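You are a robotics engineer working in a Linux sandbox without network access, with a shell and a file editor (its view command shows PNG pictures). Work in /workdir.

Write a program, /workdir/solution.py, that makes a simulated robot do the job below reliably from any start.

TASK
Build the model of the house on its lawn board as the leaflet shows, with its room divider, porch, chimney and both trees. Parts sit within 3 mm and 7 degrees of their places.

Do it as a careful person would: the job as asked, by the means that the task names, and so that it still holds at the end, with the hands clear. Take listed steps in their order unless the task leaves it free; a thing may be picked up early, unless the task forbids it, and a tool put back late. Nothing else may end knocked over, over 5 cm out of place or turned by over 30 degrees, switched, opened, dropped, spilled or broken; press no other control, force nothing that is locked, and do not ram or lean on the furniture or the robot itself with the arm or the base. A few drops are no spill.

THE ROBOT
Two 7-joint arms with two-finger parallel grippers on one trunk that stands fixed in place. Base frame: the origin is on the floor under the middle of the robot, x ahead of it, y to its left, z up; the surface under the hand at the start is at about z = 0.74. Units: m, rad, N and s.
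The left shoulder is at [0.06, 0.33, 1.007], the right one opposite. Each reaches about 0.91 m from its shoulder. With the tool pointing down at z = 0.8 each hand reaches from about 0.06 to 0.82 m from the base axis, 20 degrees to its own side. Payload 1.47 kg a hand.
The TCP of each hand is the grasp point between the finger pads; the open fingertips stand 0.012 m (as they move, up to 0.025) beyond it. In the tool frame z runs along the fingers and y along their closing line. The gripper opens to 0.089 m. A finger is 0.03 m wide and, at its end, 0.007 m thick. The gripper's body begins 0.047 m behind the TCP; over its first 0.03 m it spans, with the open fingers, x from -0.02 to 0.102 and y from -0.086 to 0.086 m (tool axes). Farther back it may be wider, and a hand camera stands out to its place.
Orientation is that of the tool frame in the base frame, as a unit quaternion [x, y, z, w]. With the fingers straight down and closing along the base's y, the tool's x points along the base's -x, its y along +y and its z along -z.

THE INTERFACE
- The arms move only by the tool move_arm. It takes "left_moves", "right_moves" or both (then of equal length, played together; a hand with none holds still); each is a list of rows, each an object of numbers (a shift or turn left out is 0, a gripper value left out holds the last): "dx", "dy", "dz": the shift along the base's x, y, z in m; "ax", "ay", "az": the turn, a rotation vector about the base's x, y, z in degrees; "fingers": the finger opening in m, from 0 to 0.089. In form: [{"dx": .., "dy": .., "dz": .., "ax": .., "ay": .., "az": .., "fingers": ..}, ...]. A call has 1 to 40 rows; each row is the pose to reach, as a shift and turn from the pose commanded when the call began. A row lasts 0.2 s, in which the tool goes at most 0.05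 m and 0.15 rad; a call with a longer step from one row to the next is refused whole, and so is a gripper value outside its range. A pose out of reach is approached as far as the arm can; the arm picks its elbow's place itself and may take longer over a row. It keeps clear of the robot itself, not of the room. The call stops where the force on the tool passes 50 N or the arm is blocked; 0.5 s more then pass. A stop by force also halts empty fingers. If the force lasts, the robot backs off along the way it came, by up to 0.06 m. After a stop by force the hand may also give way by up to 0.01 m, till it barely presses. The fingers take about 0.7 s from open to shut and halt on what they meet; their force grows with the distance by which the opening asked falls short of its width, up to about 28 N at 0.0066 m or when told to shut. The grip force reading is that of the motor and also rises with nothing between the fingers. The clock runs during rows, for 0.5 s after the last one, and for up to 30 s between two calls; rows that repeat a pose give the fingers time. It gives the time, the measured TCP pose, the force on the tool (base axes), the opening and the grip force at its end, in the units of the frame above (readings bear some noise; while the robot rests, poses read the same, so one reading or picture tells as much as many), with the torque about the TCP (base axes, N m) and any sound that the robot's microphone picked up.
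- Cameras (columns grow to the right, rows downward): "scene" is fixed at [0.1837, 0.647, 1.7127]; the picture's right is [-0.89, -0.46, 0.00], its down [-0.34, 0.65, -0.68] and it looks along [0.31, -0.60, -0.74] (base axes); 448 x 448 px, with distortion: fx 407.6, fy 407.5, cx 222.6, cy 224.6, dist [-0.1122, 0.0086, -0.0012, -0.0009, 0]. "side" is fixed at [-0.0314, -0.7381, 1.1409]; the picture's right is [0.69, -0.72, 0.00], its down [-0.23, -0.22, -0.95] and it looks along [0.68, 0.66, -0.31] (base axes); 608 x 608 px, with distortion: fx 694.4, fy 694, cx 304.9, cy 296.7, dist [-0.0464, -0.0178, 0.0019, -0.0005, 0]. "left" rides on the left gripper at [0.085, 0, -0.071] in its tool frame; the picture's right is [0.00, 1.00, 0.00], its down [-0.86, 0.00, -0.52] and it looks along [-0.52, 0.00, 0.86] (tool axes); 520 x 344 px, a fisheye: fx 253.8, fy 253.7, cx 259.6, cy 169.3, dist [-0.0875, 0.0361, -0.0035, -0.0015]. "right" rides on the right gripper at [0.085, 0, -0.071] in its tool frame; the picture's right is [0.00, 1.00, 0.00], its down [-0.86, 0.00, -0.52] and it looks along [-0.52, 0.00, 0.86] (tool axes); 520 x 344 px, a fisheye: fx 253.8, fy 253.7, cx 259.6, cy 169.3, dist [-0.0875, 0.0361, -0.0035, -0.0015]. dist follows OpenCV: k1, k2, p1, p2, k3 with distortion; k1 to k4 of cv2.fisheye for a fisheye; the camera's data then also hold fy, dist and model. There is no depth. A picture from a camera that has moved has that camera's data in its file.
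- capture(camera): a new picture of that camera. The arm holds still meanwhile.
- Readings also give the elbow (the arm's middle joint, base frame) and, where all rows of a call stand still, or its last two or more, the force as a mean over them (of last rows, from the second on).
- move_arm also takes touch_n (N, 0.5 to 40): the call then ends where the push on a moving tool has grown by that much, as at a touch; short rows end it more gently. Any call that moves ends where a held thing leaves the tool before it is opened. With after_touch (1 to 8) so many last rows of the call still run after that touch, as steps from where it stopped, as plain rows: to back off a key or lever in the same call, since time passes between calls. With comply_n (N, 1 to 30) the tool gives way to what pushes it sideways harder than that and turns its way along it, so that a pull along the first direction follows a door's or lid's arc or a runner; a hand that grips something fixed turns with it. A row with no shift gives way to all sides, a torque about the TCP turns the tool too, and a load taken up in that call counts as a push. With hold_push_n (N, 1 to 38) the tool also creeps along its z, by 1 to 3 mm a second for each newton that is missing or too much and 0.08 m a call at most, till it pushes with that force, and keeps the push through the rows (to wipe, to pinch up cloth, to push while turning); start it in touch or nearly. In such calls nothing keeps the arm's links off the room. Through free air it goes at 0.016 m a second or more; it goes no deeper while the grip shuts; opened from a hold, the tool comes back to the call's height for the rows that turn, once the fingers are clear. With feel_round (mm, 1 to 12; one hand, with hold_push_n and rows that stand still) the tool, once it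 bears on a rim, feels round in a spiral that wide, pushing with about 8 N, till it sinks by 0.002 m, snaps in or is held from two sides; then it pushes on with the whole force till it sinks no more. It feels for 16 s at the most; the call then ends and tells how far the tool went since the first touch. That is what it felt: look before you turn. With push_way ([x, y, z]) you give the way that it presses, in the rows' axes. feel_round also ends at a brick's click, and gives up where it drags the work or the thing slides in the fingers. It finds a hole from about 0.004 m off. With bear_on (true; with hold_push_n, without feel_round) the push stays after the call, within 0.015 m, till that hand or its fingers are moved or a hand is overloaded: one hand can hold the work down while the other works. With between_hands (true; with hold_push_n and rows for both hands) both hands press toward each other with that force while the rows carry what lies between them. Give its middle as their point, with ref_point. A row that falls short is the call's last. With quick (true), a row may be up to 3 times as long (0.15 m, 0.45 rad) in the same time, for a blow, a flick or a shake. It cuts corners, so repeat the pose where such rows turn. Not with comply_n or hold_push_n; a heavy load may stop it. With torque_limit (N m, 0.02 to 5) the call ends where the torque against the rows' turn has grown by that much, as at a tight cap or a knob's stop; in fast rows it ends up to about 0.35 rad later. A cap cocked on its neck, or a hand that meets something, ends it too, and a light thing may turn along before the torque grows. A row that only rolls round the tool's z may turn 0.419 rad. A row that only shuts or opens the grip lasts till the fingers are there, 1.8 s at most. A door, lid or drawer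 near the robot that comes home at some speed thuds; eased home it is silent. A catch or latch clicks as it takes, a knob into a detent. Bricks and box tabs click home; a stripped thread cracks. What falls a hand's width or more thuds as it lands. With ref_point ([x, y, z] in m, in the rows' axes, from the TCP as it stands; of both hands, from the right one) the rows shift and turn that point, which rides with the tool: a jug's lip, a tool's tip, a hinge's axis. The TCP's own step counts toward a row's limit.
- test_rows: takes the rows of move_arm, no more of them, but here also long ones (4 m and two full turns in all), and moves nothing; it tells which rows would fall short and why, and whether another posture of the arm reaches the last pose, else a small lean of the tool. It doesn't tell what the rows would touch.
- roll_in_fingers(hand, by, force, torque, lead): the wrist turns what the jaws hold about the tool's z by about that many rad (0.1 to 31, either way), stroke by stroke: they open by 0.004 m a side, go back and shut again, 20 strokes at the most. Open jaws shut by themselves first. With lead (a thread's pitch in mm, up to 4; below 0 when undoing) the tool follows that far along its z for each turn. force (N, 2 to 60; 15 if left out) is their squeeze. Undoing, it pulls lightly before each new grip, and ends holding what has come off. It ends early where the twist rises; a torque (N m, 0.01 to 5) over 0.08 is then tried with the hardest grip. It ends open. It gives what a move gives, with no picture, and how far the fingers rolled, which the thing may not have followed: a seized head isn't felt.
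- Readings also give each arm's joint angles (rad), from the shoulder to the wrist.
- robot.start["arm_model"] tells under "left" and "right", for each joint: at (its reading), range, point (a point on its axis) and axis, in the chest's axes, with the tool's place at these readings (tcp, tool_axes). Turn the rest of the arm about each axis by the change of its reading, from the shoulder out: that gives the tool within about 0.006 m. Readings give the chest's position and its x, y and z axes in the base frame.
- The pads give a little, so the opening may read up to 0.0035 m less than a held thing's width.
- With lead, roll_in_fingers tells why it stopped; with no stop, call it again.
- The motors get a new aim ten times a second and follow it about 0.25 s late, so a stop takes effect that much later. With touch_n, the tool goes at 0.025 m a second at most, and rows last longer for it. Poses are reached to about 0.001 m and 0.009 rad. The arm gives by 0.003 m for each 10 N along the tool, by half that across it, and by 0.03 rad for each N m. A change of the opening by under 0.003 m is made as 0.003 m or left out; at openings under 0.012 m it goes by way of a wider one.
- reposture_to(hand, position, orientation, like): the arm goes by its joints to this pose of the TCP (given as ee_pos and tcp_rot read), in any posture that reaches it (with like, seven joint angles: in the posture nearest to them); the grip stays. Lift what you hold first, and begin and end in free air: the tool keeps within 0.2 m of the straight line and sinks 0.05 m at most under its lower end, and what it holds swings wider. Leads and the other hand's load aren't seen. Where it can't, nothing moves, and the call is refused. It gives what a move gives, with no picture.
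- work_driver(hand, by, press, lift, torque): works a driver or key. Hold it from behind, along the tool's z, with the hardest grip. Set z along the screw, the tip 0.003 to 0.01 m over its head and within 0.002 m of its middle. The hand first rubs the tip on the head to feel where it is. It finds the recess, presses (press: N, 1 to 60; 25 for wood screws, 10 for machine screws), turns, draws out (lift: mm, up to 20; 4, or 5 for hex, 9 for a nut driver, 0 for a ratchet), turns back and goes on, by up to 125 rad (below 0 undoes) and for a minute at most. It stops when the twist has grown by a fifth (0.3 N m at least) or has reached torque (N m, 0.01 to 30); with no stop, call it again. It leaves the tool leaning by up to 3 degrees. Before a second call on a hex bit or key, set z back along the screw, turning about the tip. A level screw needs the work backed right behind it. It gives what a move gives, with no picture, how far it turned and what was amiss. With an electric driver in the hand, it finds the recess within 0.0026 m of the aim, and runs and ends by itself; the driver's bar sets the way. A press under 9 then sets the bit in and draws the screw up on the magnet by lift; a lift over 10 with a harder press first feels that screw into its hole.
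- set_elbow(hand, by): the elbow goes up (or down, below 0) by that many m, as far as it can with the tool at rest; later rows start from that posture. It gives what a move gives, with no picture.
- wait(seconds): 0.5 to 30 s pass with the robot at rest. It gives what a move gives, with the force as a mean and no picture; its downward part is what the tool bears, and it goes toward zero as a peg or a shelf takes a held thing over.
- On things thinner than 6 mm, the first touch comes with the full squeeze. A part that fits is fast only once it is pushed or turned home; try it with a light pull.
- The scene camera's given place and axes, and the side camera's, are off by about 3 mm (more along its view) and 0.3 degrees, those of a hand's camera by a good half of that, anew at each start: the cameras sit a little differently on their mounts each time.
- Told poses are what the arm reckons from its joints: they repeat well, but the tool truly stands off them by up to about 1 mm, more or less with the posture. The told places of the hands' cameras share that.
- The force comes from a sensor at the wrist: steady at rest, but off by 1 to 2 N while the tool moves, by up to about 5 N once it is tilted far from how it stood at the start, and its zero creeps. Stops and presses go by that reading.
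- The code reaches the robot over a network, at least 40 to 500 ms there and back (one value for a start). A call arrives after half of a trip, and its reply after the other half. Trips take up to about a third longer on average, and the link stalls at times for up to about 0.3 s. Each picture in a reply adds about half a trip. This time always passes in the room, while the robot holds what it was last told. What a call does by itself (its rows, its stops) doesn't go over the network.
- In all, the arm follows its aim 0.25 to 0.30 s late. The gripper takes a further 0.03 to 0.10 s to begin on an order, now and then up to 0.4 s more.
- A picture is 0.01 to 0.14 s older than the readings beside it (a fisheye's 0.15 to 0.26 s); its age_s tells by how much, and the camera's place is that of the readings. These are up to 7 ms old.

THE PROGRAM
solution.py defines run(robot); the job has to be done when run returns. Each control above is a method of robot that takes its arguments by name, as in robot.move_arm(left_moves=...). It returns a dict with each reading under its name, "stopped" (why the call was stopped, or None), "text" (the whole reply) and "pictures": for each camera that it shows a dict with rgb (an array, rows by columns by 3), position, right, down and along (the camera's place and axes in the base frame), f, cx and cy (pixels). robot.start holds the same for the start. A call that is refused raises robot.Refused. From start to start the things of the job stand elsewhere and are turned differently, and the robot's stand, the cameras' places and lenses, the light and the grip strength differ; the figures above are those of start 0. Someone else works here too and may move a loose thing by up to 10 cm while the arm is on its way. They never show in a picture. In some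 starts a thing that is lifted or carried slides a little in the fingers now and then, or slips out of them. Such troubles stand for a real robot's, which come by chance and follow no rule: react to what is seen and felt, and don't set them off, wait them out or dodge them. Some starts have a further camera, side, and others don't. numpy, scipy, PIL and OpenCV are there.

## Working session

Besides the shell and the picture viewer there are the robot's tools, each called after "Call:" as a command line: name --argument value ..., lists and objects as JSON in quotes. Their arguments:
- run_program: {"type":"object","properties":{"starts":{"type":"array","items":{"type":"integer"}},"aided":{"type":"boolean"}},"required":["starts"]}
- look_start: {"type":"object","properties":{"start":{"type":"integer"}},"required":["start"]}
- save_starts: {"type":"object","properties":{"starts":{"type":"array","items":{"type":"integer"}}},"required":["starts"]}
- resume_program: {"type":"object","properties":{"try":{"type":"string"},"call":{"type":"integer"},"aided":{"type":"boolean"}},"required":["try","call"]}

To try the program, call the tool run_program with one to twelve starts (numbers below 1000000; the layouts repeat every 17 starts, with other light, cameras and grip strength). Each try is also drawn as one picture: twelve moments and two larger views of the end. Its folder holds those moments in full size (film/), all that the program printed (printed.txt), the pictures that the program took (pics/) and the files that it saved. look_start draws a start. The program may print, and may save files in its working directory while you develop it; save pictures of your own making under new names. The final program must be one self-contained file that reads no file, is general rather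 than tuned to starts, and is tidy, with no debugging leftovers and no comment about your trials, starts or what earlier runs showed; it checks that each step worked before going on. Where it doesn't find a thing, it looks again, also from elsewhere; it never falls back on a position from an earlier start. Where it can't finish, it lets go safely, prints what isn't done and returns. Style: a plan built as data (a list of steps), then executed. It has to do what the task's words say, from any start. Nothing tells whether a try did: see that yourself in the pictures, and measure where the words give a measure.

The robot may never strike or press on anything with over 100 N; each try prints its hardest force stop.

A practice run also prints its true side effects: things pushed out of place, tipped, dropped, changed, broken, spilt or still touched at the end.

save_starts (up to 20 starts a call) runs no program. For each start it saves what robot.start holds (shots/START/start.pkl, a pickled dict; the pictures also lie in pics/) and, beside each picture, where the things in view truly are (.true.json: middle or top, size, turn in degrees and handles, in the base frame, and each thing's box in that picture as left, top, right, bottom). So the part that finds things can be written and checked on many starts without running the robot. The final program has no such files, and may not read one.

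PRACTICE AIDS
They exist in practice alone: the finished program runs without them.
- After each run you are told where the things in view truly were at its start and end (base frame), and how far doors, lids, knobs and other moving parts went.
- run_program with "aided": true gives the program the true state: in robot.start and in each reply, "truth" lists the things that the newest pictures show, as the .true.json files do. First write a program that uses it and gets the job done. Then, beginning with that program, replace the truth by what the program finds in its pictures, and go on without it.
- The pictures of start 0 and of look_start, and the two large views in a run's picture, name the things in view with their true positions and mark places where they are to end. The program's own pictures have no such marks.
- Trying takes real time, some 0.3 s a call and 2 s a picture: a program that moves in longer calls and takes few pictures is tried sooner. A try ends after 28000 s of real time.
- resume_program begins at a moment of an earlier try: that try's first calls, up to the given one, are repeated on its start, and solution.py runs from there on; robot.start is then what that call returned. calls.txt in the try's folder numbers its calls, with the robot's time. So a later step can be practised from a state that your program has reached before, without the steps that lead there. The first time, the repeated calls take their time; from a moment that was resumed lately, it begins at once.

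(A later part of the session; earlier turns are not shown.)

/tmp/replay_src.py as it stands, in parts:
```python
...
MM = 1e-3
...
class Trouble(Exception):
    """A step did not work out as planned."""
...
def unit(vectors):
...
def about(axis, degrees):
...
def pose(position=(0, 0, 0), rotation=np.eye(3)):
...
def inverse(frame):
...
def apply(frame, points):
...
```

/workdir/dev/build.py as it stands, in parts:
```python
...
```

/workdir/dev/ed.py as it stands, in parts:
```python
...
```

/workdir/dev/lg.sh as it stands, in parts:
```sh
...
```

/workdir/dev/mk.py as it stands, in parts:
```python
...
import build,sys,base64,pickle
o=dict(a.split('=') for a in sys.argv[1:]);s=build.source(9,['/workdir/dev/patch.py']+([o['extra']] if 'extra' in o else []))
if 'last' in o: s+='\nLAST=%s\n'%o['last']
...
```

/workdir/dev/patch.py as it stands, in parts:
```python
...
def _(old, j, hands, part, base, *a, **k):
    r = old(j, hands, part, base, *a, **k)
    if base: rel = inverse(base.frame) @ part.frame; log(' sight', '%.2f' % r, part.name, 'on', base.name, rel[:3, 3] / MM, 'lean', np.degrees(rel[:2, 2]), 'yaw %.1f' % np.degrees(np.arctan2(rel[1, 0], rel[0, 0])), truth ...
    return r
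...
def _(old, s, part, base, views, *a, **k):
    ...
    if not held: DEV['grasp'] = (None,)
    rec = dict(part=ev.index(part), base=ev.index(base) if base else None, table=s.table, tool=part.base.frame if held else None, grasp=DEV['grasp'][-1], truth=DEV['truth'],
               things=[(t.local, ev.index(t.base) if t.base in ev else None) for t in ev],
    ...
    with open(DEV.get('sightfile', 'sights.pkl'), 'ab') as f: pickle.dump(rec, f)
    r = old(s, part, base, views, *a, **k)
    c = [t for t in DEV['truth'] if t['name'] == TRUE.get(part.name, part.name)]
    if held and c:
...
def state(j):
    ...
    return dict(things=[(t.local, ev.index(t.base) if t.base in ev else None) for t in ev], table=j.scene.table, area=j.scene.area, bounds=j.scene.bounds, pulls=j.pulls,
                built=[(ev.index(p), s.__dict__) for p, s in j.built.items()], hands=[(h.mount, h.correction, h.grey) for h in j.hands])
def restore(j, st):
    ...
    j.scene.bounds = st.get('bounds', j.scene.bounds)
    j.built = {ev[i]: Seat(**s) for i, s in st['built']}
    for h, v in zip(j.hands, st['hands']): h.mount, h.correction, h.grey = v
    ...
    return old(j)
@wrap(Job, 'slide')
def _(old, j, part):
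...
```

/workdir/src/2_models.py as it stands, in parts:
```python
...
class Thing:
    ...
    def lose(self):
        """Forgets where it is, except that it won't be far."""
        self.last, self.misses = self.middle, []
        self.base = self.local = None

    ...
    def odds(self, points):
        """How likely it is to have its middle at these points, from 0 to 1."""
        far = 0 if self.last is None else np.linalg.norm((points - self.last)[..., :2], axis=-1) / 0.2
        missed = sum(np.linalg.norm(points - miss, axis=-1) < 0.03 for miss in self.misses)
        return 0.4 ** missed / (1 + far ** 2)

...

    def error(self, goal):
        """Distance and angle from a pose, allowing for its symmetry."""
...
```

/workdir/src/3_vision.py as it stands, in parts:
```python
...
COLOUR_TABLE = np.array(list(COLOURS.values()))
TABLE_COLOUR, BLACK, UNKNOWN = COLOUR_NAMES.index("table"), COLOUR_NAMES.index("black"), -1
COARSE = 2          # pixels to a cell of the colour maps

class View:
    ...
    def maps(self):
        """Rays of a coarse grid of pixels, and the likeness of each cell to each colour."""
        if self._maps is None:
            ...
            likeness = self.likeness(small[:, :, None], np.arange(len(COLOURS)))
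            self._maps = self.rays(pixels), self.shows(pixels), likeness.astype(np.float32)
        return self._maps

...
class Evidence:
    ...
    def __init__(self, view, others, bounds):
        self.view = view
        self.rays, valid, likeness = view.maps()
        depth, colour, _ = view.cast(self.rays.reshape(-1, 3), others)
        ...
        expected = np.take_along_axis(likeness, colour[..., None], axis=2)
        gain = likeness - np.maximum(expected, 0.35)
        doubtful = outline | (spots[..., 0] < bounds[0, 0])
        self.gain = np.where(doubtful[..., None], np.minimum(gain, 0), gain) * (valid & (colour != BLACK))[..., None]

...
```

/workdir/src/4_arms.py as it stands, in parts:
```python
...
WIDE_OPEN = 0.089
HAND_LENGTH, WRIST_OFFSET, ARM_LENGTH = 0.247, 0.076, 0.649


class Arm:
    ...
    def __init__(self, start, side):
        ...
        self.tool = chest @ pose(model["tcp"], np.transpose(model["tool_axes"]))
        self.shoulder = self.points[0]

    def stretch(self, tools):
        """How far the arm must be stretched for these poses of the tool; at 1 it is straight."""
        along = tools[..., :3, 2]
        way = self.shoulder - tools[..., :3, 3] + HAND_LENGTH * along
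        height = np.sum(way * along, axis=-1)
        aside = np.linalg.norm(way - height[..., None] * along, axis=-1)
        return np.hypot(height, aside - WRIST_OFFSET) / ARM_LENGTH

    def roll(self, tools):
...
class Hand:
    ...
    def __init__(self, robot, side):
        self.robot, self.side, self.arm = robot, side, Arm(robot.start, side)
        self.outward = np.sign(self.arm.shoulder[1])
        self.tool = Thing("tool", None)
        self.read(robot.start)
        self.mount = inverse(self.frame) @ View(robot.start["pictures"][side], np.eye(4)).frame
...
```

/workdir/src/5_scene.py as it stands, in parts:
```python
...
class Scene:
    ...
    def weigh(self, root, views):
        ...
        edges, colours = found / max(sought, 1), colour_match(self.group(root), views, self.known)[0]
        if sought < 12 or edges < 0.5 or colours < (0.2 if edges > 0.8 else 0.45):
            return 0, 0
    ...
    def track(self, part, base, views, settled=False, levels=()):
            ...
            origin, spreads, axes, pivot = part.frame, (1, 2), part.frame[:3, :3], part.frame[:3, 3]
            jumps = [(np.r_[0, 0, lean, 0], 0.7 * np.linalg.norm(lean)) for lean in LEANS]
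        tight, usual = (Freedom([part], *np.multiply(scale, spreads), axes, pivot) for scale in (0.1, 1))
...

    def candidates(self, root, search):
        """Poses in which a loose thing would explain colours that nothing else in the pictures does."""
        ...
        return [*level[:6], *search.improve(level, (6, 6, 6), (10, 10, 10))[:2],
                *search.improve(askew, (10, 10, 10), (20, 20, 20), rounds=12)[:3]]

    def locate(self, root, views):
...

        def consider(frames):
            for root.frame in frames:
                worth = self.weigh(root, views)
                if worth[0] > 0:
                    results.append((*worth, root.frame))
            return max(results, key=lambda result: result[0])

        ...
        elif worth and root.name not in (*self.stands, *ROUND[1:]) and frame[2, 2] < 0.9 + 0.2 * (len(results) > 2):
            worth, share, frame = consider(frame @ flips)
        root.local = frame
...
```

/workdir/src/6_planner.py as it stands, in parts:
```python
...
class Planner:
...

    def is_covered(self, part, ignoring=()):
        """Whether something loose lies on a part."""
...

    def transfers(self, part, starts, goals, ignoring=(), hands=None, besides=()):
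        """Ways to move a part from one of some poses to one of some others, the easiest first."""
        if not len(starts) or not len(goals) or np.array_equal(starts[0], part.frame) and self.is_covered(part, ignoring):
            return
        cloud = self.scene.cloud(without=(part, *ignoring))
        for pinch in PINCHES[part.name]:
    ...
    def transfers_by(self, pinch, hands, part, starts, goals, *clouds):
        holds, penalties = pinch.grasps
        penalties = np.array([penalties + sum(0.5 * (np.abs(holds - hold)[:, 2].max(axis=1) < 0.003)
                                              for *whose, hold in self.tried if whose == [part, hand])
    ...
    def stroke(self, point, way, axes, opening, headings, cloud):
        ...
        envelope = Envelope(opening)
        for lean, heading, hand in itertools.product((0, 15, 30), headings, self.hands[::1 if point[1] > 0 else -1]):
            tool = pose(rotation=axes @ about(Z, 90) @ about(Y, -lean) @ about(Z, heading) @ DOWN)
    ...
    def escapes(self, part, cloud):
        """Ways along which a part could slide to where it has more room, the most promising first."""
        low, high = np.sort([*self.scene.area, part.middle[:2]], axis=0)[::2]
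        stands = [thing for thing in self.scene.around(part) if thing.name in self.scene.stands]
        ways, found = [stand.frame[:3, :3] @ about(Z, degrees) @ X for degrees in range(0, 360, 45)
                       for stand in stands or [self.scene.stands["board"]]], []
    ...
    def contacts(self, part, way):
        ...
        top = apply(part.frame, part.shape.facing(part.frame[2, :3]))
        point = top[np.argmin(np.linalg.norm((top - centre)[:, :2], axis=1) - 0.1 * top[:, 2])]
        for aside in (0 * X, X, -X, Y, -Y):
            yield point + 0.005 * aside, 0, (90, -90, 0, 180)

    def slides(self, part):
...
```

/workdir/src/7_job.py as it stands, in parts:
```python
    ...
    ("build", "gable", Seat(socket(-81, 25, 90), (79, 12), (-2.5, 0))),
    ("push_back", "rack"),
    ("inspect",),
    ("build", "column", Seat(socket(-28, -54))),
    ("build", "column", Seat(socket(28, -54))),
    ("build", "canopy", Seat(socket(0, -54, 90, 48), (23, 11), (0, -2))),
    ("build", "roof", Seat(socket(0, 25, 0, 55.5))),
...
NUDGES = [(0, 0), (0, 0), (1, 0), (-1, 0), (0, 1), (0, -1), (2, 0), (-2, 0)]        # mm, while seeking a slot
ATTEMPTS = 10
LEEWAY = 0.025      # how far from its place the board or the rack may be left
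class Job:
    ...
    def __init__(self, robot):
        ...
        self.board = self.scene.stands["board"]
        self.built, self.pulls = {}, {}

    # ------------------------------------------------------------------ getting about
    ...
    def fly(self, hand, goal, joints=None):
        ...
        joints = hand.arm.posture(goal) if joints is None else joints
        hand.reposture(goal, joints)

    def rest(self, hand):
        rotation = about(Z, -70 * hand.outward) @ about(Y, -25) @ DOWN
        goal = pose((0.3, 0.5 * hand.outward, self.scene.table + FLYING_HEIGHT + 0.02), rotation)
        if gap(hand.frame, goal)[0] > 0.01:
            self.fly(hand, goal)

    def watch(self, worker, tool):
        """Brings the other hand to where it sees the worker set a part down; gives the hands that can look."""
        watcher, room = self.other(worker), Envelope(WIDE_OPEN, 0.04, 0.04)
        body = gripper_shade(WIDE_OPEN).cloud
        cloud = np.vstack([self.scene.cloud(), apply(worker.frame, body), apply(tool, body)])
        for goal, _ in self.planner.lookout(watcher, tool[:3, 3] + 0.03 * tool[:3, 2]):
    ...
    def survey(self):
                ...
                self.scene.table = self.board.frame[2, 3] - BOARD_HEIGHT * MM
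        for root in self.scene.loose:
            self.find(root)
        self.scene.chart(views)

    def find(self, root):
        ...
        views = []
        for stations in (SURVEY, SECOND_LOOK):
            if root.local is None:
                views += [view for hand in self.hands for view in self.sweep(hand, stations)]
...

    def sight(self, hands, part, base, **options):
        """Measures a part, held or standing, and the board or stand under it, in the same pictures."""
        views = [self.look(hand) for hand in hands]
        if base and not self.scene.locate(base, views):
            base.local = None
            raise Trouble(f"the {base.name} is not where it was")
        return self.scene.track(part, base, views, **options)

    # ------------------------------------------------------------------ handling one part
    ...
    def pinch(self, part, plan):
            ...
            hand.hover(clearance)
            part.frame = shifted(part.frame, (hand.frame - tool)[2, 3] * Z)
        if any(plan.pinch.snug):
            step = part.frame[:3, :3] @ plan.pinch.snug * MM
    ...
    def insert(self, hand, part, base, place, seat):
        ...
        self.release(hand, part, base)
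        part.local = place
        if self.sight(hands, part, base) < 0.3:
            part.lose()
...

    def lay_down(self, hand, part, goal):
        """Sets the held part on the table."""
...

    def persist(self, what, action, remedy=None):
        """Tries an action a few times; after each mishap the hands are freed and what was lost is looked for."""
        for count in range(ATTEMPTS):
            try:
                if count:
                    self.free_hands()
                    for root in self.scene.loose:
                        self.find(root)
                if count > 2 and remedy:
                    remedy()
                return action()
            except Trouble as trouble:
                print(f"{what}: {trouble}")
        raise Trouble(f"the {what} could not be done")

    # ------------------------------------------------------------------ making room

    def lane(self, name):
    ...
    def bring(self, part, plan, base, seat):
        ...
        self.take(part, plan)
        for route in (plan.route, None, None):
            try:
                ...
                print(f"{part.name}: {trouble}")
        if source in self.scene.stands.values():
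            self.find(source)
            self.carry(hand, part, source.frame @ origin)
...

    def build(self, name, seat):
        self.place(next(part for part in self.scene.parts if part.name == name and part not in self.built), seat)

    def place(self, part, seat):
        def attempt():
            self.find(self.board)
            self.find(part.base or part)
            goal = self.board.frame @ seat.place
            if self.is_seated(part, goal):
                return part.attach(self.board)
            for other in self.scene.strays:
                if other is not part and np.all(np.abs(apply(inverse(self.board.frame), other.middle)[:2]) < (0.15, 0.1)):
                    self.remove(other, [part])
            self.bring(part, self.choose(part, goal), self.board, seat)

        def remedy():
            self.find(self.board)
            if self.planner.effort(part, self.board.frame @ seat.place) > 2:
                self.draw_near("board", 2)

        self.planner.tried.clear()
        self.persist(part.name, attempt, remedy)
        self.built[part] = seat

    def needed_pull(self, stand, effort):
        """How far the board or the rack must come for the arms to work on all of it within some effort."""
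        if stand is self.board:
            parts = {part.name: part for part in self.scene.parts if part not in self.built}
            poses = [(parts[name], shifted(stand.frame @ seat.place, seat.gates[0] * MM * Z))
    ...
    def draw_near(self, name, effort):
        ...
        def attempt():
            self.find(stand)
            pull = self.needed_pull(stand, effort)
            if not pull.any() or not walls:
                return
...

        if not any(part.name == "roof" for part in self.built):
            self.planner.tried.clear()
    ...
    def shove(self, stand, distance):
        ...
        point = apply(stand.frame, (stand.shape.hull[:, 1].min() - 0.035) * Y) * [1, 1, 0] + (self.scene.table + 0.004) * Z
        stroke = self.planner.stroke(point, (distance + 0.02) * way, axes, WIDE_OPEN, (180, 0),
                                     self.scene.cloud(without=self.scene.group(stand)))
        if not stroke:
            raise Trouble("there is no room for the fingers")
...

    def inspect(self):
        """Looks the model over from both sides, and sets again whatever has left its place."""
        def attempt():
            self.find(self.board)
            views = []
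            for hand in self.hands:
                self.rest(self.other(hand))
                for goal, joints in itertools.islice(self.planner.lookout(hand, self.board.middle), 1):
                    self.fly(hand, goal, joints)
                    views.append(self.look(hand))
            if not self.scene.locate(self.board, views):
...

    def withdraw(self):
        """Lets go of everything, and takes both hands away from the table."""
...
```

View /workdir/view/a.png

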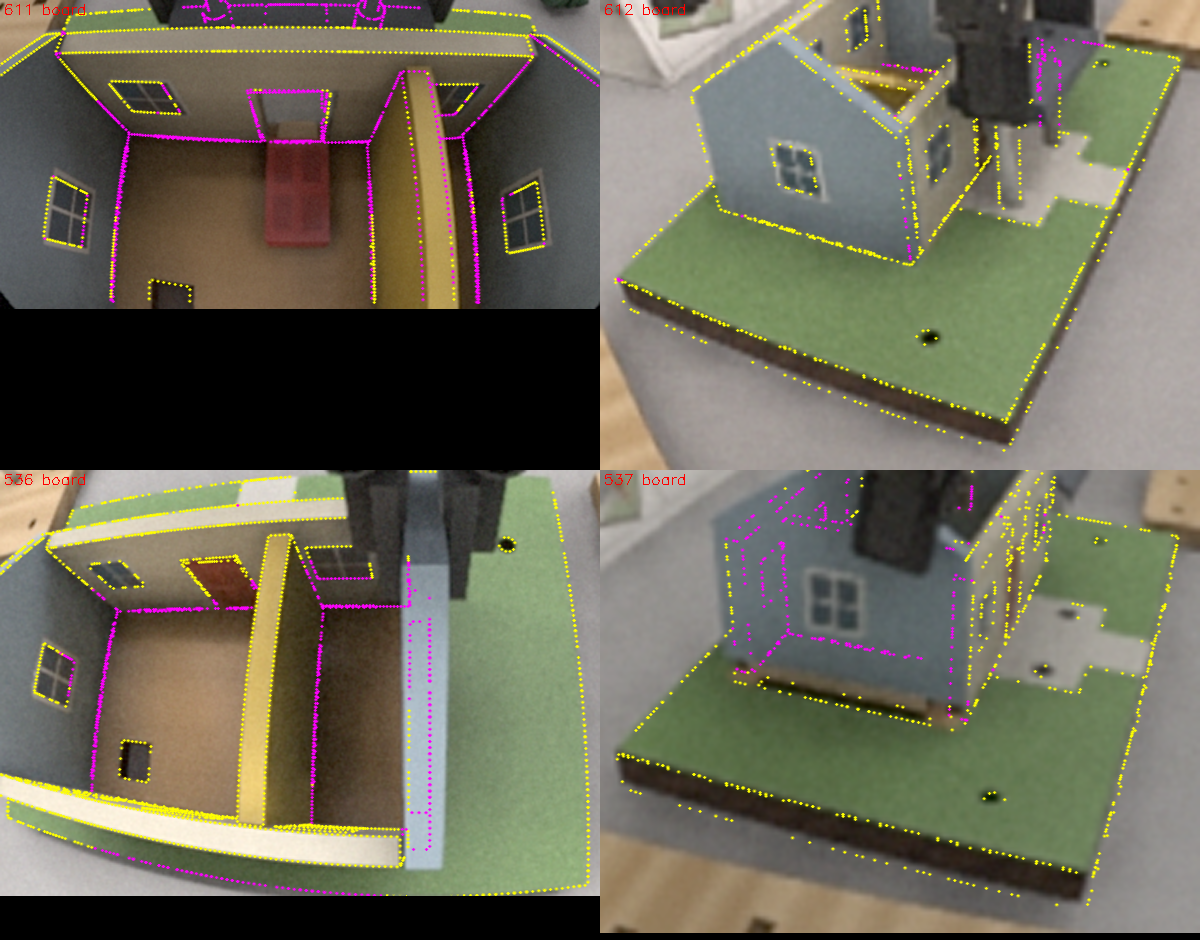

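```bash
cd /workdir/dev; W=220 ./lg.sh 19.113 88 122 all | grep "locate door" | cut -c1-220; for d in ../runs/01[2349]_*; do awk -v d=$(basename $d) '/STEP .* push_back/{p=$6} /STEP/&&!/push_back/{p=""} p&&/repo/{l=$0} p&&/ 20$/{n=split(l,a,"got"); print d,p,a[2],$0}' $d/log.txt | sed 's/ \+/ /g' | cut -c1-190; done
```

```text
 90 192 locate door 8 views True [476.7 34.7 773.4] tilt 90 true[0.7 -1.3 1.4] t90 NEW [99/0.96, 44/0.81, 2/0.66, 4/0.69, 103/0.98, 43/0.81, 101/0.97, 45/0.82, 4/0.68, 43/0.81, 43/0.81] 6.4s
 93 213 locate door 1 views True [475.9 36.1 773.4] tilt 90 true[-0.1 0.1 1.4] t90 [-0.8 1.4 0.1 0. 0. -0.1] [39/1.00, 13/0.85, 14/0.81] 0.2s
 95 217 locate door 1 views True [475.5 39. 774.1] tilt 91 true[-0.5 3. 2.1] t90 [2.9 54.7 1.1 -1. -1.2 179.7] [73/0.95, 74/0.92, 37/0.86] 0.3s
 100 225 locate door 1 views True [476. 35.3 773.4] tilt 90 true[0. -0.7 1.4] t90 [-3.2 -55.5 -1.1 -1. -1.1 179.5] [19/0.94, 27/1.00, 27/1.00] 0.1s
 103 234 locate door 1 views True [474.2 35.7 773.4] tilt 90 true[-1.8 -0.3 1.4] t90 [-1.7 0.4 -0. 0. -0. 0.3] [29/0.98, 16/0.91, 14/0.83] 0.1s
 105 239 locate door 1 views True [475.2 34.6 772.8] tilt 92 true[-0.8 -1.4 0.8] t90 [1.1 -1.1 0.2 -1.9 -0.8 0.2] [48/0.89, 19/0.78, 13/0.71] 0.1s
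 122 266 locate door 1 views True [381.2 240.2 752.5] tilt 90 true[2.2 0.2 0.5] t90 [-0.3 0.5 0. 0.1 0.3 0.3] [30/0.99, 8/0.73, 8/0.72] 0.1s
012_start1 rack [-0. -0. -0.1 2. 0. 1.2 0.2] 338 500 move l by [75.7 22.5 0. ] err [-1.1 -0.5 -0. -0. -0. -0.1] F [-3.4, -1.6, 1.6] w88.8 20
012_start12 rack [ 0.2 -0.1 0. 2. 0. 1.2 -0. ] 277 385 move l by [ 76.8 -18.7 -0.3] err [-0.3 0.1 0.3 0. 0. 0. ] F [-2.2, 0.4, 0.8] w88.8 20
012_start3 rack [ 0.2 0. -0.1 1.9 0. 1.2 0.2] 281 388 move l by [98.8 5.9 -0.4] err [-0.1 -0.2 0.6 0. 0. 0. ] F [-2.1, 0.0, 0.3] w88.8 20
012_start9 rack [ 0.3 -0. -0.1 1.9 0. 1.2 0.3] 340 538 move l by [118.8 7.7 -0.3] err [0.2 0.1 0. 0. 0. 0. ] F [-3.3, 0.0, 1.1] w89.0 20
013_start1 rack [ 0. -0. -0.1 2. 0. 1.2 0.2] 366 572 move l by [70.3 21.3 -0.1] err [ 0.9 -0.4 0.6 0.1 -0.1 0. ] F [-2.5, -0.6, 1.5] w88.8 20
013_start14 rack [-0.1 -0.1 0. 2.1 0. 1.2 -0.1] 407 720 move l by [52.7 -1.7 -0. ] err [-0.8 0.2 0.2 0. 0.1 -0. ] F [-3.4, 0.3, 1.9] w88.7 20
013_start15 board [ 0.6 0.3 0.1 1.5 -0. 1.3 -2.5] 519 855 move l by [90.1 -1.5 -0.3] err [-4.5 -1.9 -1.7 0.1 0.1 -0.2] F [-8.0, 0.6, 2.4] w88.8 20
013_start4 rack [ 0.2 -0.1 -0.1 2. -0. 1.2 0.2] 332 518 move l by [139. 9.1 -0.1] err [ 0.2 0.3 -0. -0.1 -0. 0.1] F [-3.2, -0.5, 1.4] w88.7 20
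013_start4 board [ 0.6 0.3 0. 1.6 -0. 1.3 -2.5] 510 788 move l by [50.4 -0.2 0.1] err [-5.4 -2.1 -1.2 0. 0.3 -0.2] F [-7.7, 0.3, 1.7] w88.7 20
014_start0 rack [ 0.1 -0.1 0. 2. -0. 1.2 0. ] 286 480 move l by [58.5 -2.9 -0.1] err [ 0. -0.1 0.7 0. 0.1 -0. ] F [-2.6, 0.0, 0.3] w88.7 20
014_start12 rack [ 0.2 -0.1 0. 2. 0. 1.2 -0. ] 328 516 move l by [ 77. -18.7 -0.2] err [-0.6 0. -0. -0. -0. 0.1] F [-1.8, 0.5, 0.3] w88.8 20
014_start3 rack [ 0.1 -0.1 0.1 2.1 0. 1.2 0.2] 248 420 move l by [124.2 7.3 -0.2] err [-0.6 0.4 0.3 0.5 -0.1 0.3] F [-3.9, 0.5, 1.1] w88.8 20
014_start9 rack [-0. -0. 0.3 2. 0. 1.2 0.3] 532 989 move l by [121.1 7.2 0. ] err [-0.2 -0.7 0.4 0. 0. 0. ] F [-3.7, -0.3, 1.4] w89.0 20
019_start102 rack [-0.1 -0.1 0.1 2. 0. 1.2 0. ] 440 760 move l by [56.4 -2.7 -0.1] err [-0.5 -0.2 -0.1 0. 0. 0. ] F [-3.9, 0.8, 1.6] w88.8 20
019_start103 rack [-0. -0. -0.1 2. -0. 1.2 0.2] 336 513 move l by [75.1 22.9 -0. ] err [-0.5 -0. -0.1 -0. 0.1 -0.1] F [-4.2, -1.2, 1.7] w88.9 20
019_start106 rack [ 0.3 -0.1 -0.1 2. -0. 1.2 0.2] 344 624 move l by [144.1 10.2 -0.1] err [-1.1 -0.4 0.2 -0. 0.1 0. ] F [-3.2, -1.1, 1.9] w88.8 20
019_start106 board [ 0.6 0.3 0. 1.6 -0. 1.3 0.6] 535 973 move r by [54.5 -0. -0.1] err [-34.6 2.5 5. 0.3 -2.3 -0. ] F [-0.6, -0.5, -0.8] w88.8 20
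019_start106 board [ 0.6 0.3 0.1 1.6 -0. 1.3 0.6] 549 1002 move r by [50.2 -0.2 0.2] err [-3.3 3.5 4. 0.2 -2.2 0. ] F [-9.5, -0.3, 5.7] w88.8 20
019_start111 rack [-0.4 -0. 0.6 2. 0. 1.2 0.3] 620 1365 move l by [120.9 8.1 -0.3] err [ 0.4 -0.2 0.3 -0. 0.1 -0. ] F [-3.3, 0.0, 0.4] w88.8 20
```

```bash
cd /workdir/dev; python3 - <<'EOF'
from ed import *
# --- glare cue
sub(V,'''        """Rays of a coarse grid of pixels, and the likeness of each cell to each colour."""''',
'''        """Rays of a coarse grid of pixels, which are in the picture, their likeness to each colour, and which gleam."""''')
sub(V,'''            self._maps = self.rays(pixels), self.shows(pixels), likeness.astype(np.float32)
''','''            brightness = self.tints(small)[..., 2].astype(np.float32)
            gleam = np.minimum(brightness, cv2.morphologyEx(brightness, cv2.MORPH_TOPHAT, np.ones((10, 10)))) > 0.12
            self._maps = self.rays(pixels), self.shows(pixels), likeness.astype(np.float32), gleam
''')
sub(V,"self.rays, valid, likeness = view.maps()","self.rays, valid, likeness, gleam = view.maps()")
sub(V,'''        gain = likeness - np.maximum(expected, 0.35)
''','''        gain = likeness - np.maximum(expected, 0.35)
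        gain[gleam & (likeness[..., WHITE] > 0.3) & np.isin(colour, (TABLE_COLOUR, WHITE)), WHITE] = 0.65
''')
sub(V,'''TABLE_COLOUR, BLACK, UNKNOWN = COLOUR_NAMES.index("table"), COLOUR_NAMES.index("black"), -1
''','''TABLE_COLOUR, WHITE, BLACK = map(COLOUR_NAMES.index, ("table", "white", "black"))
UNKNOWN = -1
''')
# --- scene
sub(S,"colours < (0.2 if edges > 0.8 else 0.45)","colours < (0.2 if edges > 0.8 or found > 500 else 0.45)")
sub(S,"0.7 * np.linalg.norm(lean)) for lean in LEANS]","8 + 0.7 * np.linalg.norm(lean)) for lean in LEANS]")
sub(S,'''        def consider(frames):
            for root.frame in frames:
                worth = self.weigh(root, views)
                if worth[0] > 0:
                    results.append((*worth, root.frame))
''','''        def consider(frames, trust=1):
            for root.frame in frames:
                worth, share = self.weigh(root, views)
                if worth > 0:
                    results.append((trust * worth, share, root.frame))
''')
sub(S,"worth, share, frame = consider(frame @ flips)","worth, share, frame = consider(frame @ flips, 1 if search else 0.7)")
sub(S,'''    def candidates(self, root, search):''','''    def confirm(self, part, views, settled=False):
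        """Measures a part that should stand in a socket, if it can be seen; forgets its place if it isn't there."""
        if colour_match([part], views, self.known)[1] > 120:
            if self.track(part, part.base, views, settled) < 0.5 or see_through(part, views, self.known) > 0.3:
                part.lose()

    def candidates(self, root, search):''')
# --- arms
sub(A,'''HAND_LENGTH, WRIST_OFFSET, ARM_LENGTH = 0.247, 0.076, 0.649
''','''HAND_LENGTH, WRIST_OFFSET, ARM_LENGTH = 0.247, 0.076, 0.649
RESTING = np.array([0.3, 0.5])      # where an idle hand waits: ahead, and out to its side
''')
sub(A,'''        """How far the arm must be stretched for these poses of the tool; at 1 it is straight."""
        along = tools[..., :3, 2]
        way = self.shoulder - tools[..., :3, 3] + HAND_LENGTH * along
        height = np.sum(way * along, axis=-1)
        aside = np.linalg.norm(way - height[..., None] * along, axis=-1)
        return np.hypot(height, aside - WRIST_OFFSET) / ARM_LENGTH
''','''        """How far the arm must be stretched for these poses of the tool; at 1 it is straight, or meets the idle one."""
        along = tools[..., :3, 2]
        wrist = tools[..., :3, 3] - HAND_LENGTH * along
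        height = np.sum((self.shoulder - wrist) * along, axis=-1)
        aside = np.linalg.norm(self.shoulder - wrist - height[..., None] * along, axis=-1)
        room = np.linalg.norm([wrist[..., :2], tools[..., :2, 3]] - RESTING * [1, -self.outward], axis=-1).min(axis=0)
        return np.maximum(np.hypot(height, aside - WRIST_OFFSET) / ARM_LENGTH, 1 + 5 * (0.31 - room))
''')
sub(A,'''        self.shoulder = self.points[0]
''','''        self.shoulder, self.outward = self.points[0], np.sign(self.points[0, 1])
''')
sub(A,"        self.outward = np.sign(self.arm.shoulder[1])\n        self.tool = Thing(\"tool\", None)\n","        self.outward, self.tool = self.arm.outward, Thing(\"tool\", None)\n")
# --- planner
sub(P,"sum(0.5 * (np.abs(holds - hold)[:, 2].max(axis=1) < 0.003)","sum(0.2 + 0.5 * (np.abs(holds - hold)[:, 2].max(axis=1) < 0.003)")
sub(P,"itertools.product((0, 15, 30), headings","itertools.product((0, 15, 30, 45), headings")
sub(P,'''        low, high = np.sort([*self.scene.area, part.middle[:2]], axis=0)[::2]
''','''        low, high = np.sort([*self.scene.area, part.middle[:2]], axis=0)[::2]
        high[0] = min(high[0], max(0.7, part.middle[0]))
''')
sub(P,'''        point = top[np.argmin(np.linalg.norm((top - centre)[:, :2], axis=1) - 0.1 * top[:, 2])]
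        for aside in (0 * X, X, -X, Y, -Y):
            yield point + 0.005 * aside, 0, (90, -90, 0, 180)
''','''        for aim in (centre + share * part.shape.radius * way for share in (0, 0.3, 0.5)):
            point = top[np.argmin(np.linalg.norm((top - aim)[:, :2], axis=1) - 0.1 * top[:, 2])]
            for aside in (0 * X, X, -X, Y, -Y):
                yield point + 0.005 * aside, 0, (90, -90, 0, 180)
''')
# --- job
sub(J,'''        hand.reposture(goal, joints)

    def rest(self, hand):
        rotation = about(Z, -70 * hand.outward) @ about(Y, -25) @ DOWN
        goal = pose((0.3, 0.5 * hand.outward, self.scene.table + FLYING_HEIGHT + 0.02), rotation)
''','''        try:
            hand.reposture(goal, joints)
        except Trouble:
            hand.shift(0.06 * unit(self.resting(hand)[:3, 3] - hand.frame[:3, 3]))
            hand.reposture(goal, joints)

    def resting(self, hand):
        return pose((*RESTING * [1, hand.outward], self.scene.table + FLYING_HEIGHT + 0.02),
                    about(Z, -70 * hand.outward) @ about(Y, -25) @ DOWN)

    def rest(self, hand):
        goal = self.resting(hand)
''')
sub(J,'''        for stations in (SURVEY, SECOND_LOOK):
            if root.local is None:''','''        for stations in [SURVEY + SECOND_LOOK] if root.misses else [SURVEY, SECOND_LOOK]:
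            if root.local is None:''')
sub(J,'''            part.frame = shifted(part.frame, (hand.frame - tool)[2, 3] * Z)
''','')
sub(J,'''        stroke = self.planner.stroke(point, (distance + 0.02) * way, axes, WIDE_OPEN, (180, 0),
                                     self.scene.cloud(without=self.scene.group(stand)))
''','''        group = self.scene.group(stand)
        cloud = np.vstack([self.scene.cloud(without=group),
                           *(apply(part.frame, part.shape.cloud) + distance * way for part in group[1:])])
        stroke = self.planner.stroke(point, (distance + 0.02) * way, axes, WIDE_OPEN, (180, 0), cloud)
''')
EOF
sleep 200; cat /tmp/old0.log /tmp/new0.log; ls /tmp/old0.pkl /tmp/new0.pkl; python3 hr.py old new
```

```text
== old 0 t nan
ls: cannot access '/tmp/old0.pkl': No such file or directory
ls: cannot access '/tmp/new0.pkl': No such file or directory
numpy/_core/fromnumeric.py:3860: RuntimeWarning: Mean of empty slice.
  return _methods._mean(a, axis=axis, dtype=dtype,
numpy/_core/_methods.py:144: RuntimeWarning: invalid value encountered in scalar divide
  ret = ret.dtype.type(ret / rcount)
Traceback (most recent call last):
  File "/workdir/dev/hr.py", line 8, in <module>
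    E=np.array([r[m][1] for r in G]);xy,z=np.linalg.norm(E[:,:2],axis=1),np.abs(E[:,2])
                                                         ~^^^^^^
IndexError: too many indices for array: array is 1-dimensional, but 2 were indexed
```

```bash
cd /workdir/dev; python3 - <<'EOF'
from ed import *
sub(M,"self.last, self.misses = self.middle, []","self.last, self.misses = self.frame, []")
sub(M,"        far = 0 if self.last is None else np.linalg.norm((points - self.last)[..., :2], axis=-1) / 0.2\n",
 "        far = 0 if self.last is None else np.linalg.norm(points[..., :2] - self.last[:2, 3], axis=-1) / 0.2\n")
sub(S,'''                *search.improve(askew, (10, 10, 10), (20, 20, 20), rounds=12)[:3]]
''','''                *search.improve(askew, (10, 10, 10), (20, 20, 20), rounds=12)[:3],
                *([] if root.last is None else [root.last])]
''')
between(P,"    def is_covered(","    def transfers(",'''    def transfers(''')
sub(P,"    def transfers(    def transfers(","    def transfers(")
sub(P,'''        if not len(starts) or not len(goals) or np.array_equal(starts[0], part.frame) and self.is_covered(part, ignoring):
            return
''','''        if not len(starts) or not len(goals):
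            return
        if np.array_equal(starts[0], part.frame) and part.is_under(set(self.scene.strays) - {part, *ignoring}):
            return
''')
sub(M,'''    def error(self, goal):''','''    def is_under(self, others):
        """Whether one of some other things keeps it from being lifted."""
        return any(touches(self.shape, shifted(self.frame, Z * lift * MM), apply(other.frame, other.shape.cloud), -MM)
                   for other in others for lift in (8, 16, 24, 32))

    def error(self, goal):''')
sub(J,'''    ("push_back", "rack"),
    ("inspect",),
    ("build", "column", Seat(socket(-28, -54))),
    ("build", "column", Seat(socket(28, -54))),
''','''    ("push_back", "rack"),
    ("build", "column", Seat(socket(-28, -54))),
    ("build", "column", Seat(socket(28, -54))),
    ("inspect",),
''')
sub(J,"ATTEMPTS = 10","ATTEMPTS = 12")
sub(J,"        self.built, self.pulls = {}, {}\n","        self.seats = {}     # of the parts that are due so far, in their order\n        self.pulls = {}     # where the board or the rack stood, and how it was drawn from there\n")
sub(J,'''    def sight(self, hands, part, base, **options):
        """Measures a part, held or standing, and the board or stand under it, in the same pictures."""
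        views = [self.look(hand) for hand in hands]
        if base and not self.scene.locate(base, views):
            base.local = None
            raise Trouble(f"the {base.name} is not where it was")
        return self.scene.track(part, base, views, **options)
''','''    def find_all(self):
        for root in self.scene.loose:
            self.find(root)

    def remeasure(self, base, views):
        if base and not self.scene.locate(base, views):
            base.local = None
            raise Trouble(f"the {base.name} is not where it was")

    def sight(self, hands, part, base, **options):
        """Measures a part, held or standing, and the board or stand under it, in the same pictures."""
        views = [self.look(hand) for hand in hands]
        self.remeasure(base, views)
        self.scene.track(part, base, views, **options)

    def look_over(self):
        """Sees from both sides how the parts of the model stand that later ones don't cover."""
        parts, views = [part for part in self.seats if part.base is self.board], []
        for hand in self.hands if parts else ():
            self.rest(self.other(hand))
            for goal, joints in itertools.islice(self.planner.lookout(hand, self.board.middle), 1):
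                self.fly(hand, goal, joints)
                views.append(self.look(hand))
        if views:
            self.remeasure(self.board, views)
            for part in [part for k, part in enumerate(parts) if not part.is_under(parts[k + 1:])]:
                self.scene.confirm(part, views, settled=True)
''')
sub(J,'''        for root in self.scene.loose:
            self.find(root)
        self.scene.chart(views)''','''        self.find_all()
        self.scene.chart(views)''')
between(J,'''        part.local = place
        if self.sight(hands, part, base) < 0.3''',"    def lay_down(",'''        part.local, views = place, [self.look(each) for each in hands]
        self.remeasure(base, views)
        self.scene.confirm(part, views)
        if not part.sits(base, place):
            raise Trouble("it did not stay in its place")

''')
sub(M,'''    def is_under(self, others):''','''    def sits(self, base, place):
        """Whether it is in some place on a base; if so, it is from now on taken to be exactly there."""
        if self.local is None or np.any(np.greater(self.error(base.frame @ place), (2.7 * MM, 5))):
            return False
        self.base, self.local = base, place
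        return True

    def is_under(self, others):''')
between(J,"    def persist(","    # ------------------------------------------------------------------ making room",'''    def persist(self, what, action, remedy=None):
        """Tries an action a few times; after each mishap it frees the hands and sees how things stand."""
        for count in range(ATTEMPTS):
            try:
                if count:
                    self.free_hands()
                    self.find_all()
                    self.look_over()
                self.find_all()
                if count > 2 and remedy:
                    remedy()
                return action()
            except Trouble as trouble:
                print(f"{what}: {trouble}")
        raise Trouble(f"the {what} could not be done")

''')
sub(J,"for route in (plan.route, None, None):","for route in (plan.route, None):")
sub(J,"        if source in self.scene.stands.values():\n            self.find(source)","        if source in self.scene.stands.values() and source is not base:\n            self.find(source)")
between(J,"    def build(self","    def needed_pull(",'''    def build(self, name, seat):
        """Adds a part to the model."""
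        def remedy():
            if self.planner.effort(part, self.board.frame @ seat.place) > 2:
                self.draw_near("board", 2)

        part = next(part for part in self.scene.parts if part.name == name and part not in self.seats)
        self.seats[part] = seat
        self.planner.tried.clear()
        self.persist(name, self.complete, remedy)

    def complete(self):
        """Brings each part that is due and isn't in its seat there, after clearing the board of stray ones."""
        for part, seat in [(part, seat) for part, seat in self.seats.items() if not part.sits(self.board, seat.place)]:
            for other in self.scene.strays:
                spot = apply(inverse(self.board.frame), other.middle)
                if other is not part and np.all(np.abs(spot[:2]) < (0.15, 0.1)):
                    self.remove(other, [part])
            self.find_all()
            self.bring(part, self.choose(part, self.board.frame @ seat.place), self.board, seat)

''')
sub(J,"for part in self.scene.parts if part not in self.built}","for part in self.scene.parts if part.base is not stand}")
sub(J,'''            self.find(stand)
            pull = self.needed_pull(stand, effort)
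''','''            pull = self.needed_pull(stand, effort)
''')
sub(J,'''        if not any(part.name == "roof" for part in self.built):''','''        if not any(part.name == "roof" for part in self.scene.group(self.board)):''')
between(J,"    def inspect(self)","    def withdraw(",'''    def inspect(self):
        """Looks the model over, and sets again whatever has left its place."""
        def attempt():
            self.look_over()
            self.find_all()
            self.complete()

        self.persist("check of the model", attempt)

''')
sub('dev/patch.py',"built=[(ev.index(p), s.__dict__) for p, s in j.built.items()]","built=[(ev.index(p), s.__dict__) for p, s in j.seats.items()]")
sub('dev/patch.py',"j.built = {ev[i]","j.seats = {ev[i]")
sub('dev/patch.py',"log(' sight', '%.2f' % r, part.name,","log(' sight', part.name,")
sub('dev/patch.py',"grasp=DEV['grasp'][-1], truth=DEV['truth'],","grasp=part.grasped, truth=DEV['truth'], settled=k.get('settled', bool(a and a[0])), levels=k.get('levels', ()),")
sub('dev/patch.py',"@wrap(Job, 'slide')",'''@wrap(Scene, 'confirm')
def _(old, s, part, views, *a, **k):
    base, f = part.base, part.frame; see = see_through(part, views, s.known); size = colour_match([part], views, s.known)[1]
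    keep, DEV['truth'] = DEV['truth'], [t for v in views for t in v.truth]
    old(s, part, views, *a, **k)
    log(' confirm', part.name, 'size %.0f see %.2f share %.2f' % (size, see, DEV.get('share', 0)), 'LOST' if part.local is None else vec(f, part.frame), truth(part)); DEV['truth'] = keep
@wrap(Job, 'slide')''')
sub('dev/patch.py',"    r = old(s, part, base, views, *a, **k)\n    c = [t","    r = DEV['share'] = old(s, part, base, views, *a, **k)\n    c = [t")
EOF
grep -n "is_seated\|self.built\|is_covered\|\.built" ../src/*.py *.py | grep -v "^t[0-9]\|^ex\|^b[0-9]"; python3 -c "import build; build.load()"; ls /tmp/old0.pkl /tmp/new0.pkl; python3 hr.py old new
```

```text
case.py:9:    j.scene.table,j.scene.area,j.pulls=st['table'],st['area'],st['pulls'];j.built={ev[i]:S.Seat(**s) for i,s in st['built']}
ck.py:11:    j.scene.table,j.scene.area,j.pulls=st['table'],st['area'],st['pulls'];j.built={ev[i]:S.Seat(**s) for i,s in st['built']}
== old 0 t nan
ls: cannot access '/tmp/old0.pkl': No such file or directory
ls: cannot access '/tmp/new0.pkl': No such file or directory
numpy/_core/fromnumeric.py:3860: RuntimeWarning: Mean of empty slice.
  return _methods._mean(a, axis=axis, dtype=dtype,
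numpy/_core/_methods.py:144: RuntimeWarning: invalid value encountered in scalar divide
  ret = ret.dtype.type(ret / rcount)
Traceback (most recent call last):
  File "/workdir/dev/hr.py", line 8, in <module>
    E=np.array([r[m][1] for r in G]);xy,z=np.linalg.norm(E[:,:2],axis=1),np.abs(E[:,2])
                                                         ~^^^^^^
IndexError: too many indices for array: array is 1-dimensional, but 2 were indexed
```

```bash
cd /workdir/dev; sed -i 's/j.built=/j.seats=/' case.py ck.py; W=170 ./lg.sh 19.111 700 1100 | grep -v "text move_arm\|grip\|locate" | cut -c1-170 | head -90; export OMP_NUM_THREADS=1; python3 tr.py 19.111 roof,chimney 700 1300 | cut -c1-100 | tail -20
```

```text
 714 1543 sight 0.88 canopy on board [-1.8 -55.3 94.1] lean [0.2 -0.8] yaw 89.6 true[-1.7 -0.2 -0. ] t0
 719 1552 sight 0.84 canopy on board [-0.8 -56.8 71.4] lean [0.1 -0.1] yaw 90.1 true[-2.1 -0.2 0.5] t1
 726 1564 sight 0.82 canopy on board [-0.6 -56.6 58.5] lean [0.1 0. ] yaw 90.1 true[-1.8 0.5 -0.3] t1
 731 1574 sight 0.80 canopy on board [0.4 -54. 46.4] lean [0. -0.4] yaw 90.0 true[-1.1 0.2 -0.4] t0
 736 1583 sight 0.94 canopy on board [0.8 -53.2 47.6] lean [0. -3.5] yaw 89.8 true[-1.3 0.1 0.9] t0
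 736 1583 STEP 14 build roof real 2123 cpu 241
 736 1583 TAKE roof right tilt 10/10 stretch 0.88/0.92 hold [28.8 0. 78.3] to [686.1 -50.6 817.1]
 752 1619 PRINT roof: FORCED DROP
 774 1665 HANDOVER roof
 774 1665 TAKE roof right tilt 19/78 stretch 0.85/0.57 hold [2.3 67. 7.4] to [549.3 -22.3 927.5]
 788 1712 TAKE roof left tilt 48/20 stretch 0.87/0.95 hold [-33.4 0. 80.2] to [687.6 -51.4 815.4]
 808 1750 sight 0.86 roof on board [0.5 24.1 86.6] lean [-0.1 0.8] yaw -0.3 true[-0. 3. 1.7] t1
 812 1758 sight 0.85 roof on board [-1. 25.4 68.5] lean [0.2 -0.1] yaw 0.0 true[0.4 3. 2.5] t0
 817 1769 sight 0.71 roof on board [0.6 25. 59.4] lean [0.5 -0.3] yaw -0.1 true[0.1 2.5 2.8] t2
 821 1777 sight 0.86 roof on board [-1.9 24.3 69.5] lean [1.8 -0.1] yaw -0.2 true[-0.3 3.2 1.8] t2
 829 1794 sight 0.80 roof on board [-1.8 25.5 57.2] lean [2.1 -0.5] yaw 0.2 true[0.5 3.3 0.4] t2
 834 1804 sight 0.87 roof on board [-0.6 25.3 56.5] lean [1.2 -0.2] yaw -0.0 true[0.2 2.2 -0.2] t2
 834 1804 STEP 15 build chimney real 2363 cpu 282
 834 1804 TAKE chimney right tilt 10/10 stretch 0.62/0.90 hold [0. -2.4 146.6] to [715.2 -100.4 753.6]
 851 1839 sight 0.88 chimney on board [50.2 55.3 141. ] lean [-0.2 -0.4] yaw 0.4 true[-1.9 1.1 -0.4] t0
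 856 1848 sight 0.90 chimney on board [48.8 51.9 101.3] lean [0.1 -0. ] yaw -0.2 true[-2.8 1.5 -0.4] t0
 864 1864 sight 0.82 chimney on board [50.9 51.9 3.1] lean [-0.6 -0.4] yaw -0.3 true[-1.9 0.7 -0.8] t0
 869 1874 sight 0.65 chimney on board [49.9 52.5 -10.8] lean [-0.1 0. ] yaw 0.1 true[-1.9 1.4 -0.4] t0
 873 1882 sight 0.91 chimney on board [49.9 54.3 -9. ] lean [-0.3 -0.6] yaw 0.4 true[-0.9 1.8 1.2] t0
 873 1882 STEP 16 push_back board real 2458 cpu 293
 873 1882 STEP 17 build maple real 2458 cpu 293
 873 1882 TAKE maple right tilt 0/1 stretch 0.62/0.76 hold [-0. -0. 57.9] to [604.2 -170.2 753.2]
 889 1917 PRINT maple: FORCED DROP
 912 1964 TAKE maple right tilt 22/60 stretch 0.83/0.52 hold [17.5 10.1 50.9] to [606.6 -172.7 752. ]
 926 1998 sight 0.81 maple on board [122. -54.8 43.1] lean [0.1 0.9] yaw -74.9 true[-2.4 -0.4 -1.1] t2
 933 2010 sight 0.73 maple on board [122.3 -56.7 3.6] lean [-0.1 -0. ] yaw -75.4 true[-1.8 -0.6 -0.5] t1
 938 2019 sight 0.73 maple on board [121.5 -56.1 0.2] lean [-0. 0.] yaw -74.9 true[-0.8 0.4 -1. ] t3
 941 2024 sight 0.72 maple on board [121.3 -57.3 5.6] lean [-0. 0.1] yaw -74.9 true[-0.8 0.5 -0.5] t3
 948 2036 sight 0.69 maple on board [121.1 -56.1 0.2] lean [-0. -0.] yaw -74.7 true[-0.8 0.8 -1. ] t6
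 951 2041 sight 0.70 maple on board [121.6 -56.3 5.8] lean [0. -0.1] yaw -74.8 true[-0.9 1.2 -1.6] t6
 958 2053 sight 0.69 maple on board [122.9 -55.5 0.1] lean [0.1 -0.1] yaw -75.3 true[-0.4 0.7 -0.9] t8
 961 2059 sight 0.69 maple on board [123.4 -56.6 6. ] lean [0. -0.2] yaw -75.3 true[-0.2 1.3 -1.1] t8
 968 2071 sight 0.70 maple on board [120.4 -54.6 -0. ] lean [-0.1 -0.3] yaw -74.7 true[0.5 1.6 -1.1] t10
 971 2076 sight 0.71 maple on board [120.9 -55.6 5.7] lean [-0.1 -0.1] yaw -74.8 true[-0.4 0.9 -1.4] t11
 978 2088 sight 0.69 maple on board [122. -54.2 -0.3] lean [-0.2 -0.1] yaw -75.2 true[0.8 1.8 -1.6] t14
 981 2094 sight 0.72 maple on board [122.2 -55.6 6.4] lean [-0.1 -0.1] yaw -75.3 true[0.5 1.5 -0.7] t14
 986 2103 sight 0.68 maple on board [121.3 -56.6 -1.3] lean [0.3 -0. ] yaw -74.6 true[1.8 2.3 -1.4] t18
 989 2108 sight 0.71 maple on board [122.2 -57.3 5.7] lean [0.2 -0.1] yaw -74.7 true[1.9 2.2 -1.6] t18
 996 2121 sight 0.68 maple on board [123.5 -55.1 -2.4] lean [0.2 -0.2] yaw -75.2 true[1.8 3.5 -2.6] t23
 999 2126 sight 0.70 maple on board [124.3 -56.2 6.2] lean [-0.2 -0.1] yaw -75.2 true[2. 3.6 -2. ] t24
1006 2138 sight 0.69 maple on board [119.2 -55. -3.5] lean [0.5 -0.5] yaw -75.1 true[3. 4.4 -2.7] t27
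1009 2144 sight 0.72 maple on board [120. -56.2 6. ] lean [-0.1 -0.2] yaw -75.1 true[3.1 3.8 -2.2] t28
1010 2149 PRINT maple: it does not go home
1016 2155 sight 0.76 maple on board [121.7 -56.3 41.5] lean [0.5 0.1] yaw -75.2 true[3.1 3.8 -2.7] t28
1021 2165 sight 0.72 maple on board [121.8 -56. 2.9] lean [-0.5 -0. ] yaw -74.7 true[3.1 4.2 -2.3] t28
1029 2180 sight 0.66 maple on board [117.7 -51.9 -8.4] lean [0.8 -0.8] yaw -75.0 true[4.8 5.7 -4.8] t39
1033 2187 sight 0.23 maple on board [122.3 -55.9 -8. ] lean [3.3 -8.2] yaw -75.7 true[1. 3. 8.5] t71
1033 2187 PRINT maple: it did not stay in its place
1057 2242 TAKE maple right tilt 7/0 stretch 0.78/0.81 hold [-11.7 -3.1 49.4] to [659.3 -271.2 743.3]
1077 2301 TAKE maple right tilt 30/40 stretch 0.76/0.79 hold [-11.1 -3. 58.7] to [606.7 -172.7 752. ]
1095 2338 sight 0.86 maple on board [123.3 -53.6 40.4] lean [-0.7 -0.1] yaw 179.8 true[-0. 1.9 1.3] t2
702 roof [(39, -306, 21, 0)]
702 chimney [(-95, -307, 68, 0)]
758 roof [(100, -229, 17, 140)]
786 roof [(-117, 51, 229, 44)]
790 roof [(-116, 46, 201, 44)]
807 roof [(25, -3, 129, 1)]
811 roof [(25, -2, 110, 0)]
816 roof [(25, -3, 100, 2)]
820 roof [(25, -2, 111, 2)]
828 roof [(25, -2, 100, 2)]
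850 chimney [(54, -51, 221, 0)]
855 chimney [(51, -50, 181, 0)]
863 chimney [(51, -51, 84, 0)]
868 roof [(25, 0, 100, 2)]
868 chimney [(52, -50, 70, 0)]
```

```bash
cd /workdir/dev; python3 - <<'EOF'
import glob,re,numpy as np
rows={}
for d in sorted(glob.glob('/workdir/runs/01[2349]_*')):
    L=open(d+'/log.txt').read().split('\n');last=None
    for i,l in enumerate(L):
        m=re.search(r' sight \S+ (.*) on board \[(.*?)\] lean \[(.*?)\] yaw \S+ true\[(.*?)\] t(\d+)',l)
        if m: last=m
        if '  grip' in l and last and not re.search(r'grip . 0 ',l):
            p=np.array(last[2].split(),float);le=np.array(last[3].split(),float);n=last[1]
            z=p[2]-{'roof':55.5,'canopy':48}.get(n,-8)
            if z<4: rows.setdefault(n,[]).append((z,*le,int(last[5]),d[-12:]))
            last=None
for n,R in rows.items():
    A=np.array([r[:4] for r in R]);print('%-13s n%3d'%(n,len(R)),'z',np.percentile(A[:,0],(0,5,50,95,100)).round(1),'|lx|',np.percentile(abs(A[:,1]),(50,95,100)).round(1),'|ly|',np.percentile(abs(A[:,2]),(50,95,100)).round(1))
print([r for r in rows['roof'] if r[3]>0 or abs(r[1])>0.7 or r[0]>1])
EOF
ls /tmp/old0.pkl /tmp/new0.pkl; ps aux | grep hb.py | head -3
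```

```text
divider       n 56 z [-0.4 -0.3  0.   0.3  0.7] |lx| [0.1 0.4 0.6] |ly| [0.1 0.4 0.5]
door          n 47 z [-5.3 -1.3 -0.5  1.5  2.8] |lx| [0.2 0.5 0.9] |ly| [0.1 0.6 4.9]
doorway wall  n 68 z [-0.5 -0.4  0.   0.4  1.4] |lx| [0.1 0.2 0.6] |ly| [0.1 0.3 2.3]
window wall   n 43 z [-0.7 -0.3  0.2  0.7  2.3] |lx| [0.1 0.4 0.5] |ly| [0.2 0.4 1. ]
gable         n 79 z [-0.1  0.1  0.6  1.   1.3] |lx| [0.1 0.4 0.5] |ly| [0.1 0.4 0.6]
column        n 70 z [-2.8 -0.8 -0.1  0.5  0.9] |lx| [0.1 0.4 0.7] |ly| [0.2 0.6 0.7]
canopy        n 31 z [-6.4 -2.6 -1.1 -0.2  3.2] |lx| [0.1 0.6 0.7] |ly| [0.3 2.  3.5]
roof          n 22 z [-0.3 -0.3  0.5  1.7  1.8] |lx| [0.1 0.3 2.1] |ly| [0.2 0.5 0.5]
chimney       n 24 z [-2.8 -1.5  0.   1.3  1.9] |lx| [0.2 0.4 0.4] |ly| [0.2 0.6 1.6]
maple         n 33 z [-0.7 -0.4  0.9  2.1  3.1] |lx| [0.2 0.7 3.3] |ly| [0.1 1.  8.2]
fir           n 20 z [-1.3 -1.1 -0.1  0.2  0.3] |lx| [0.2 0.4 0.5] |ly| [0.2 0.4 0.6]
[(np.float64(1.7999999999999972), np.float64(0.0), np.float64(0.1), 1, '/013_start14'), (np.float64(1.2999999999999972), np.float64(-0.3), np.float64(0.0), 0, '/013_start15'), (np.float64(1.1000000000000014), np.float64(-0.1), np.float64(0.2), 0, 's/013_start5'), (np.float64(1.5), np.float64(0.0), np.float64(-0.1), 0, 's/013_start7'), (np.float64(1.7000000000000028), np.float64(2.1), np.float64(-0.5), 2, '019_start111')]
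agent    10756  0.0  0.0   4320  2652 ?        S    07:53   0:00 grep hb.py
ls: cannot access '/tmp/old0.pkl': No such file or directory
ls: cannot access '/tmp/new0.pkl': No such file or directory
```

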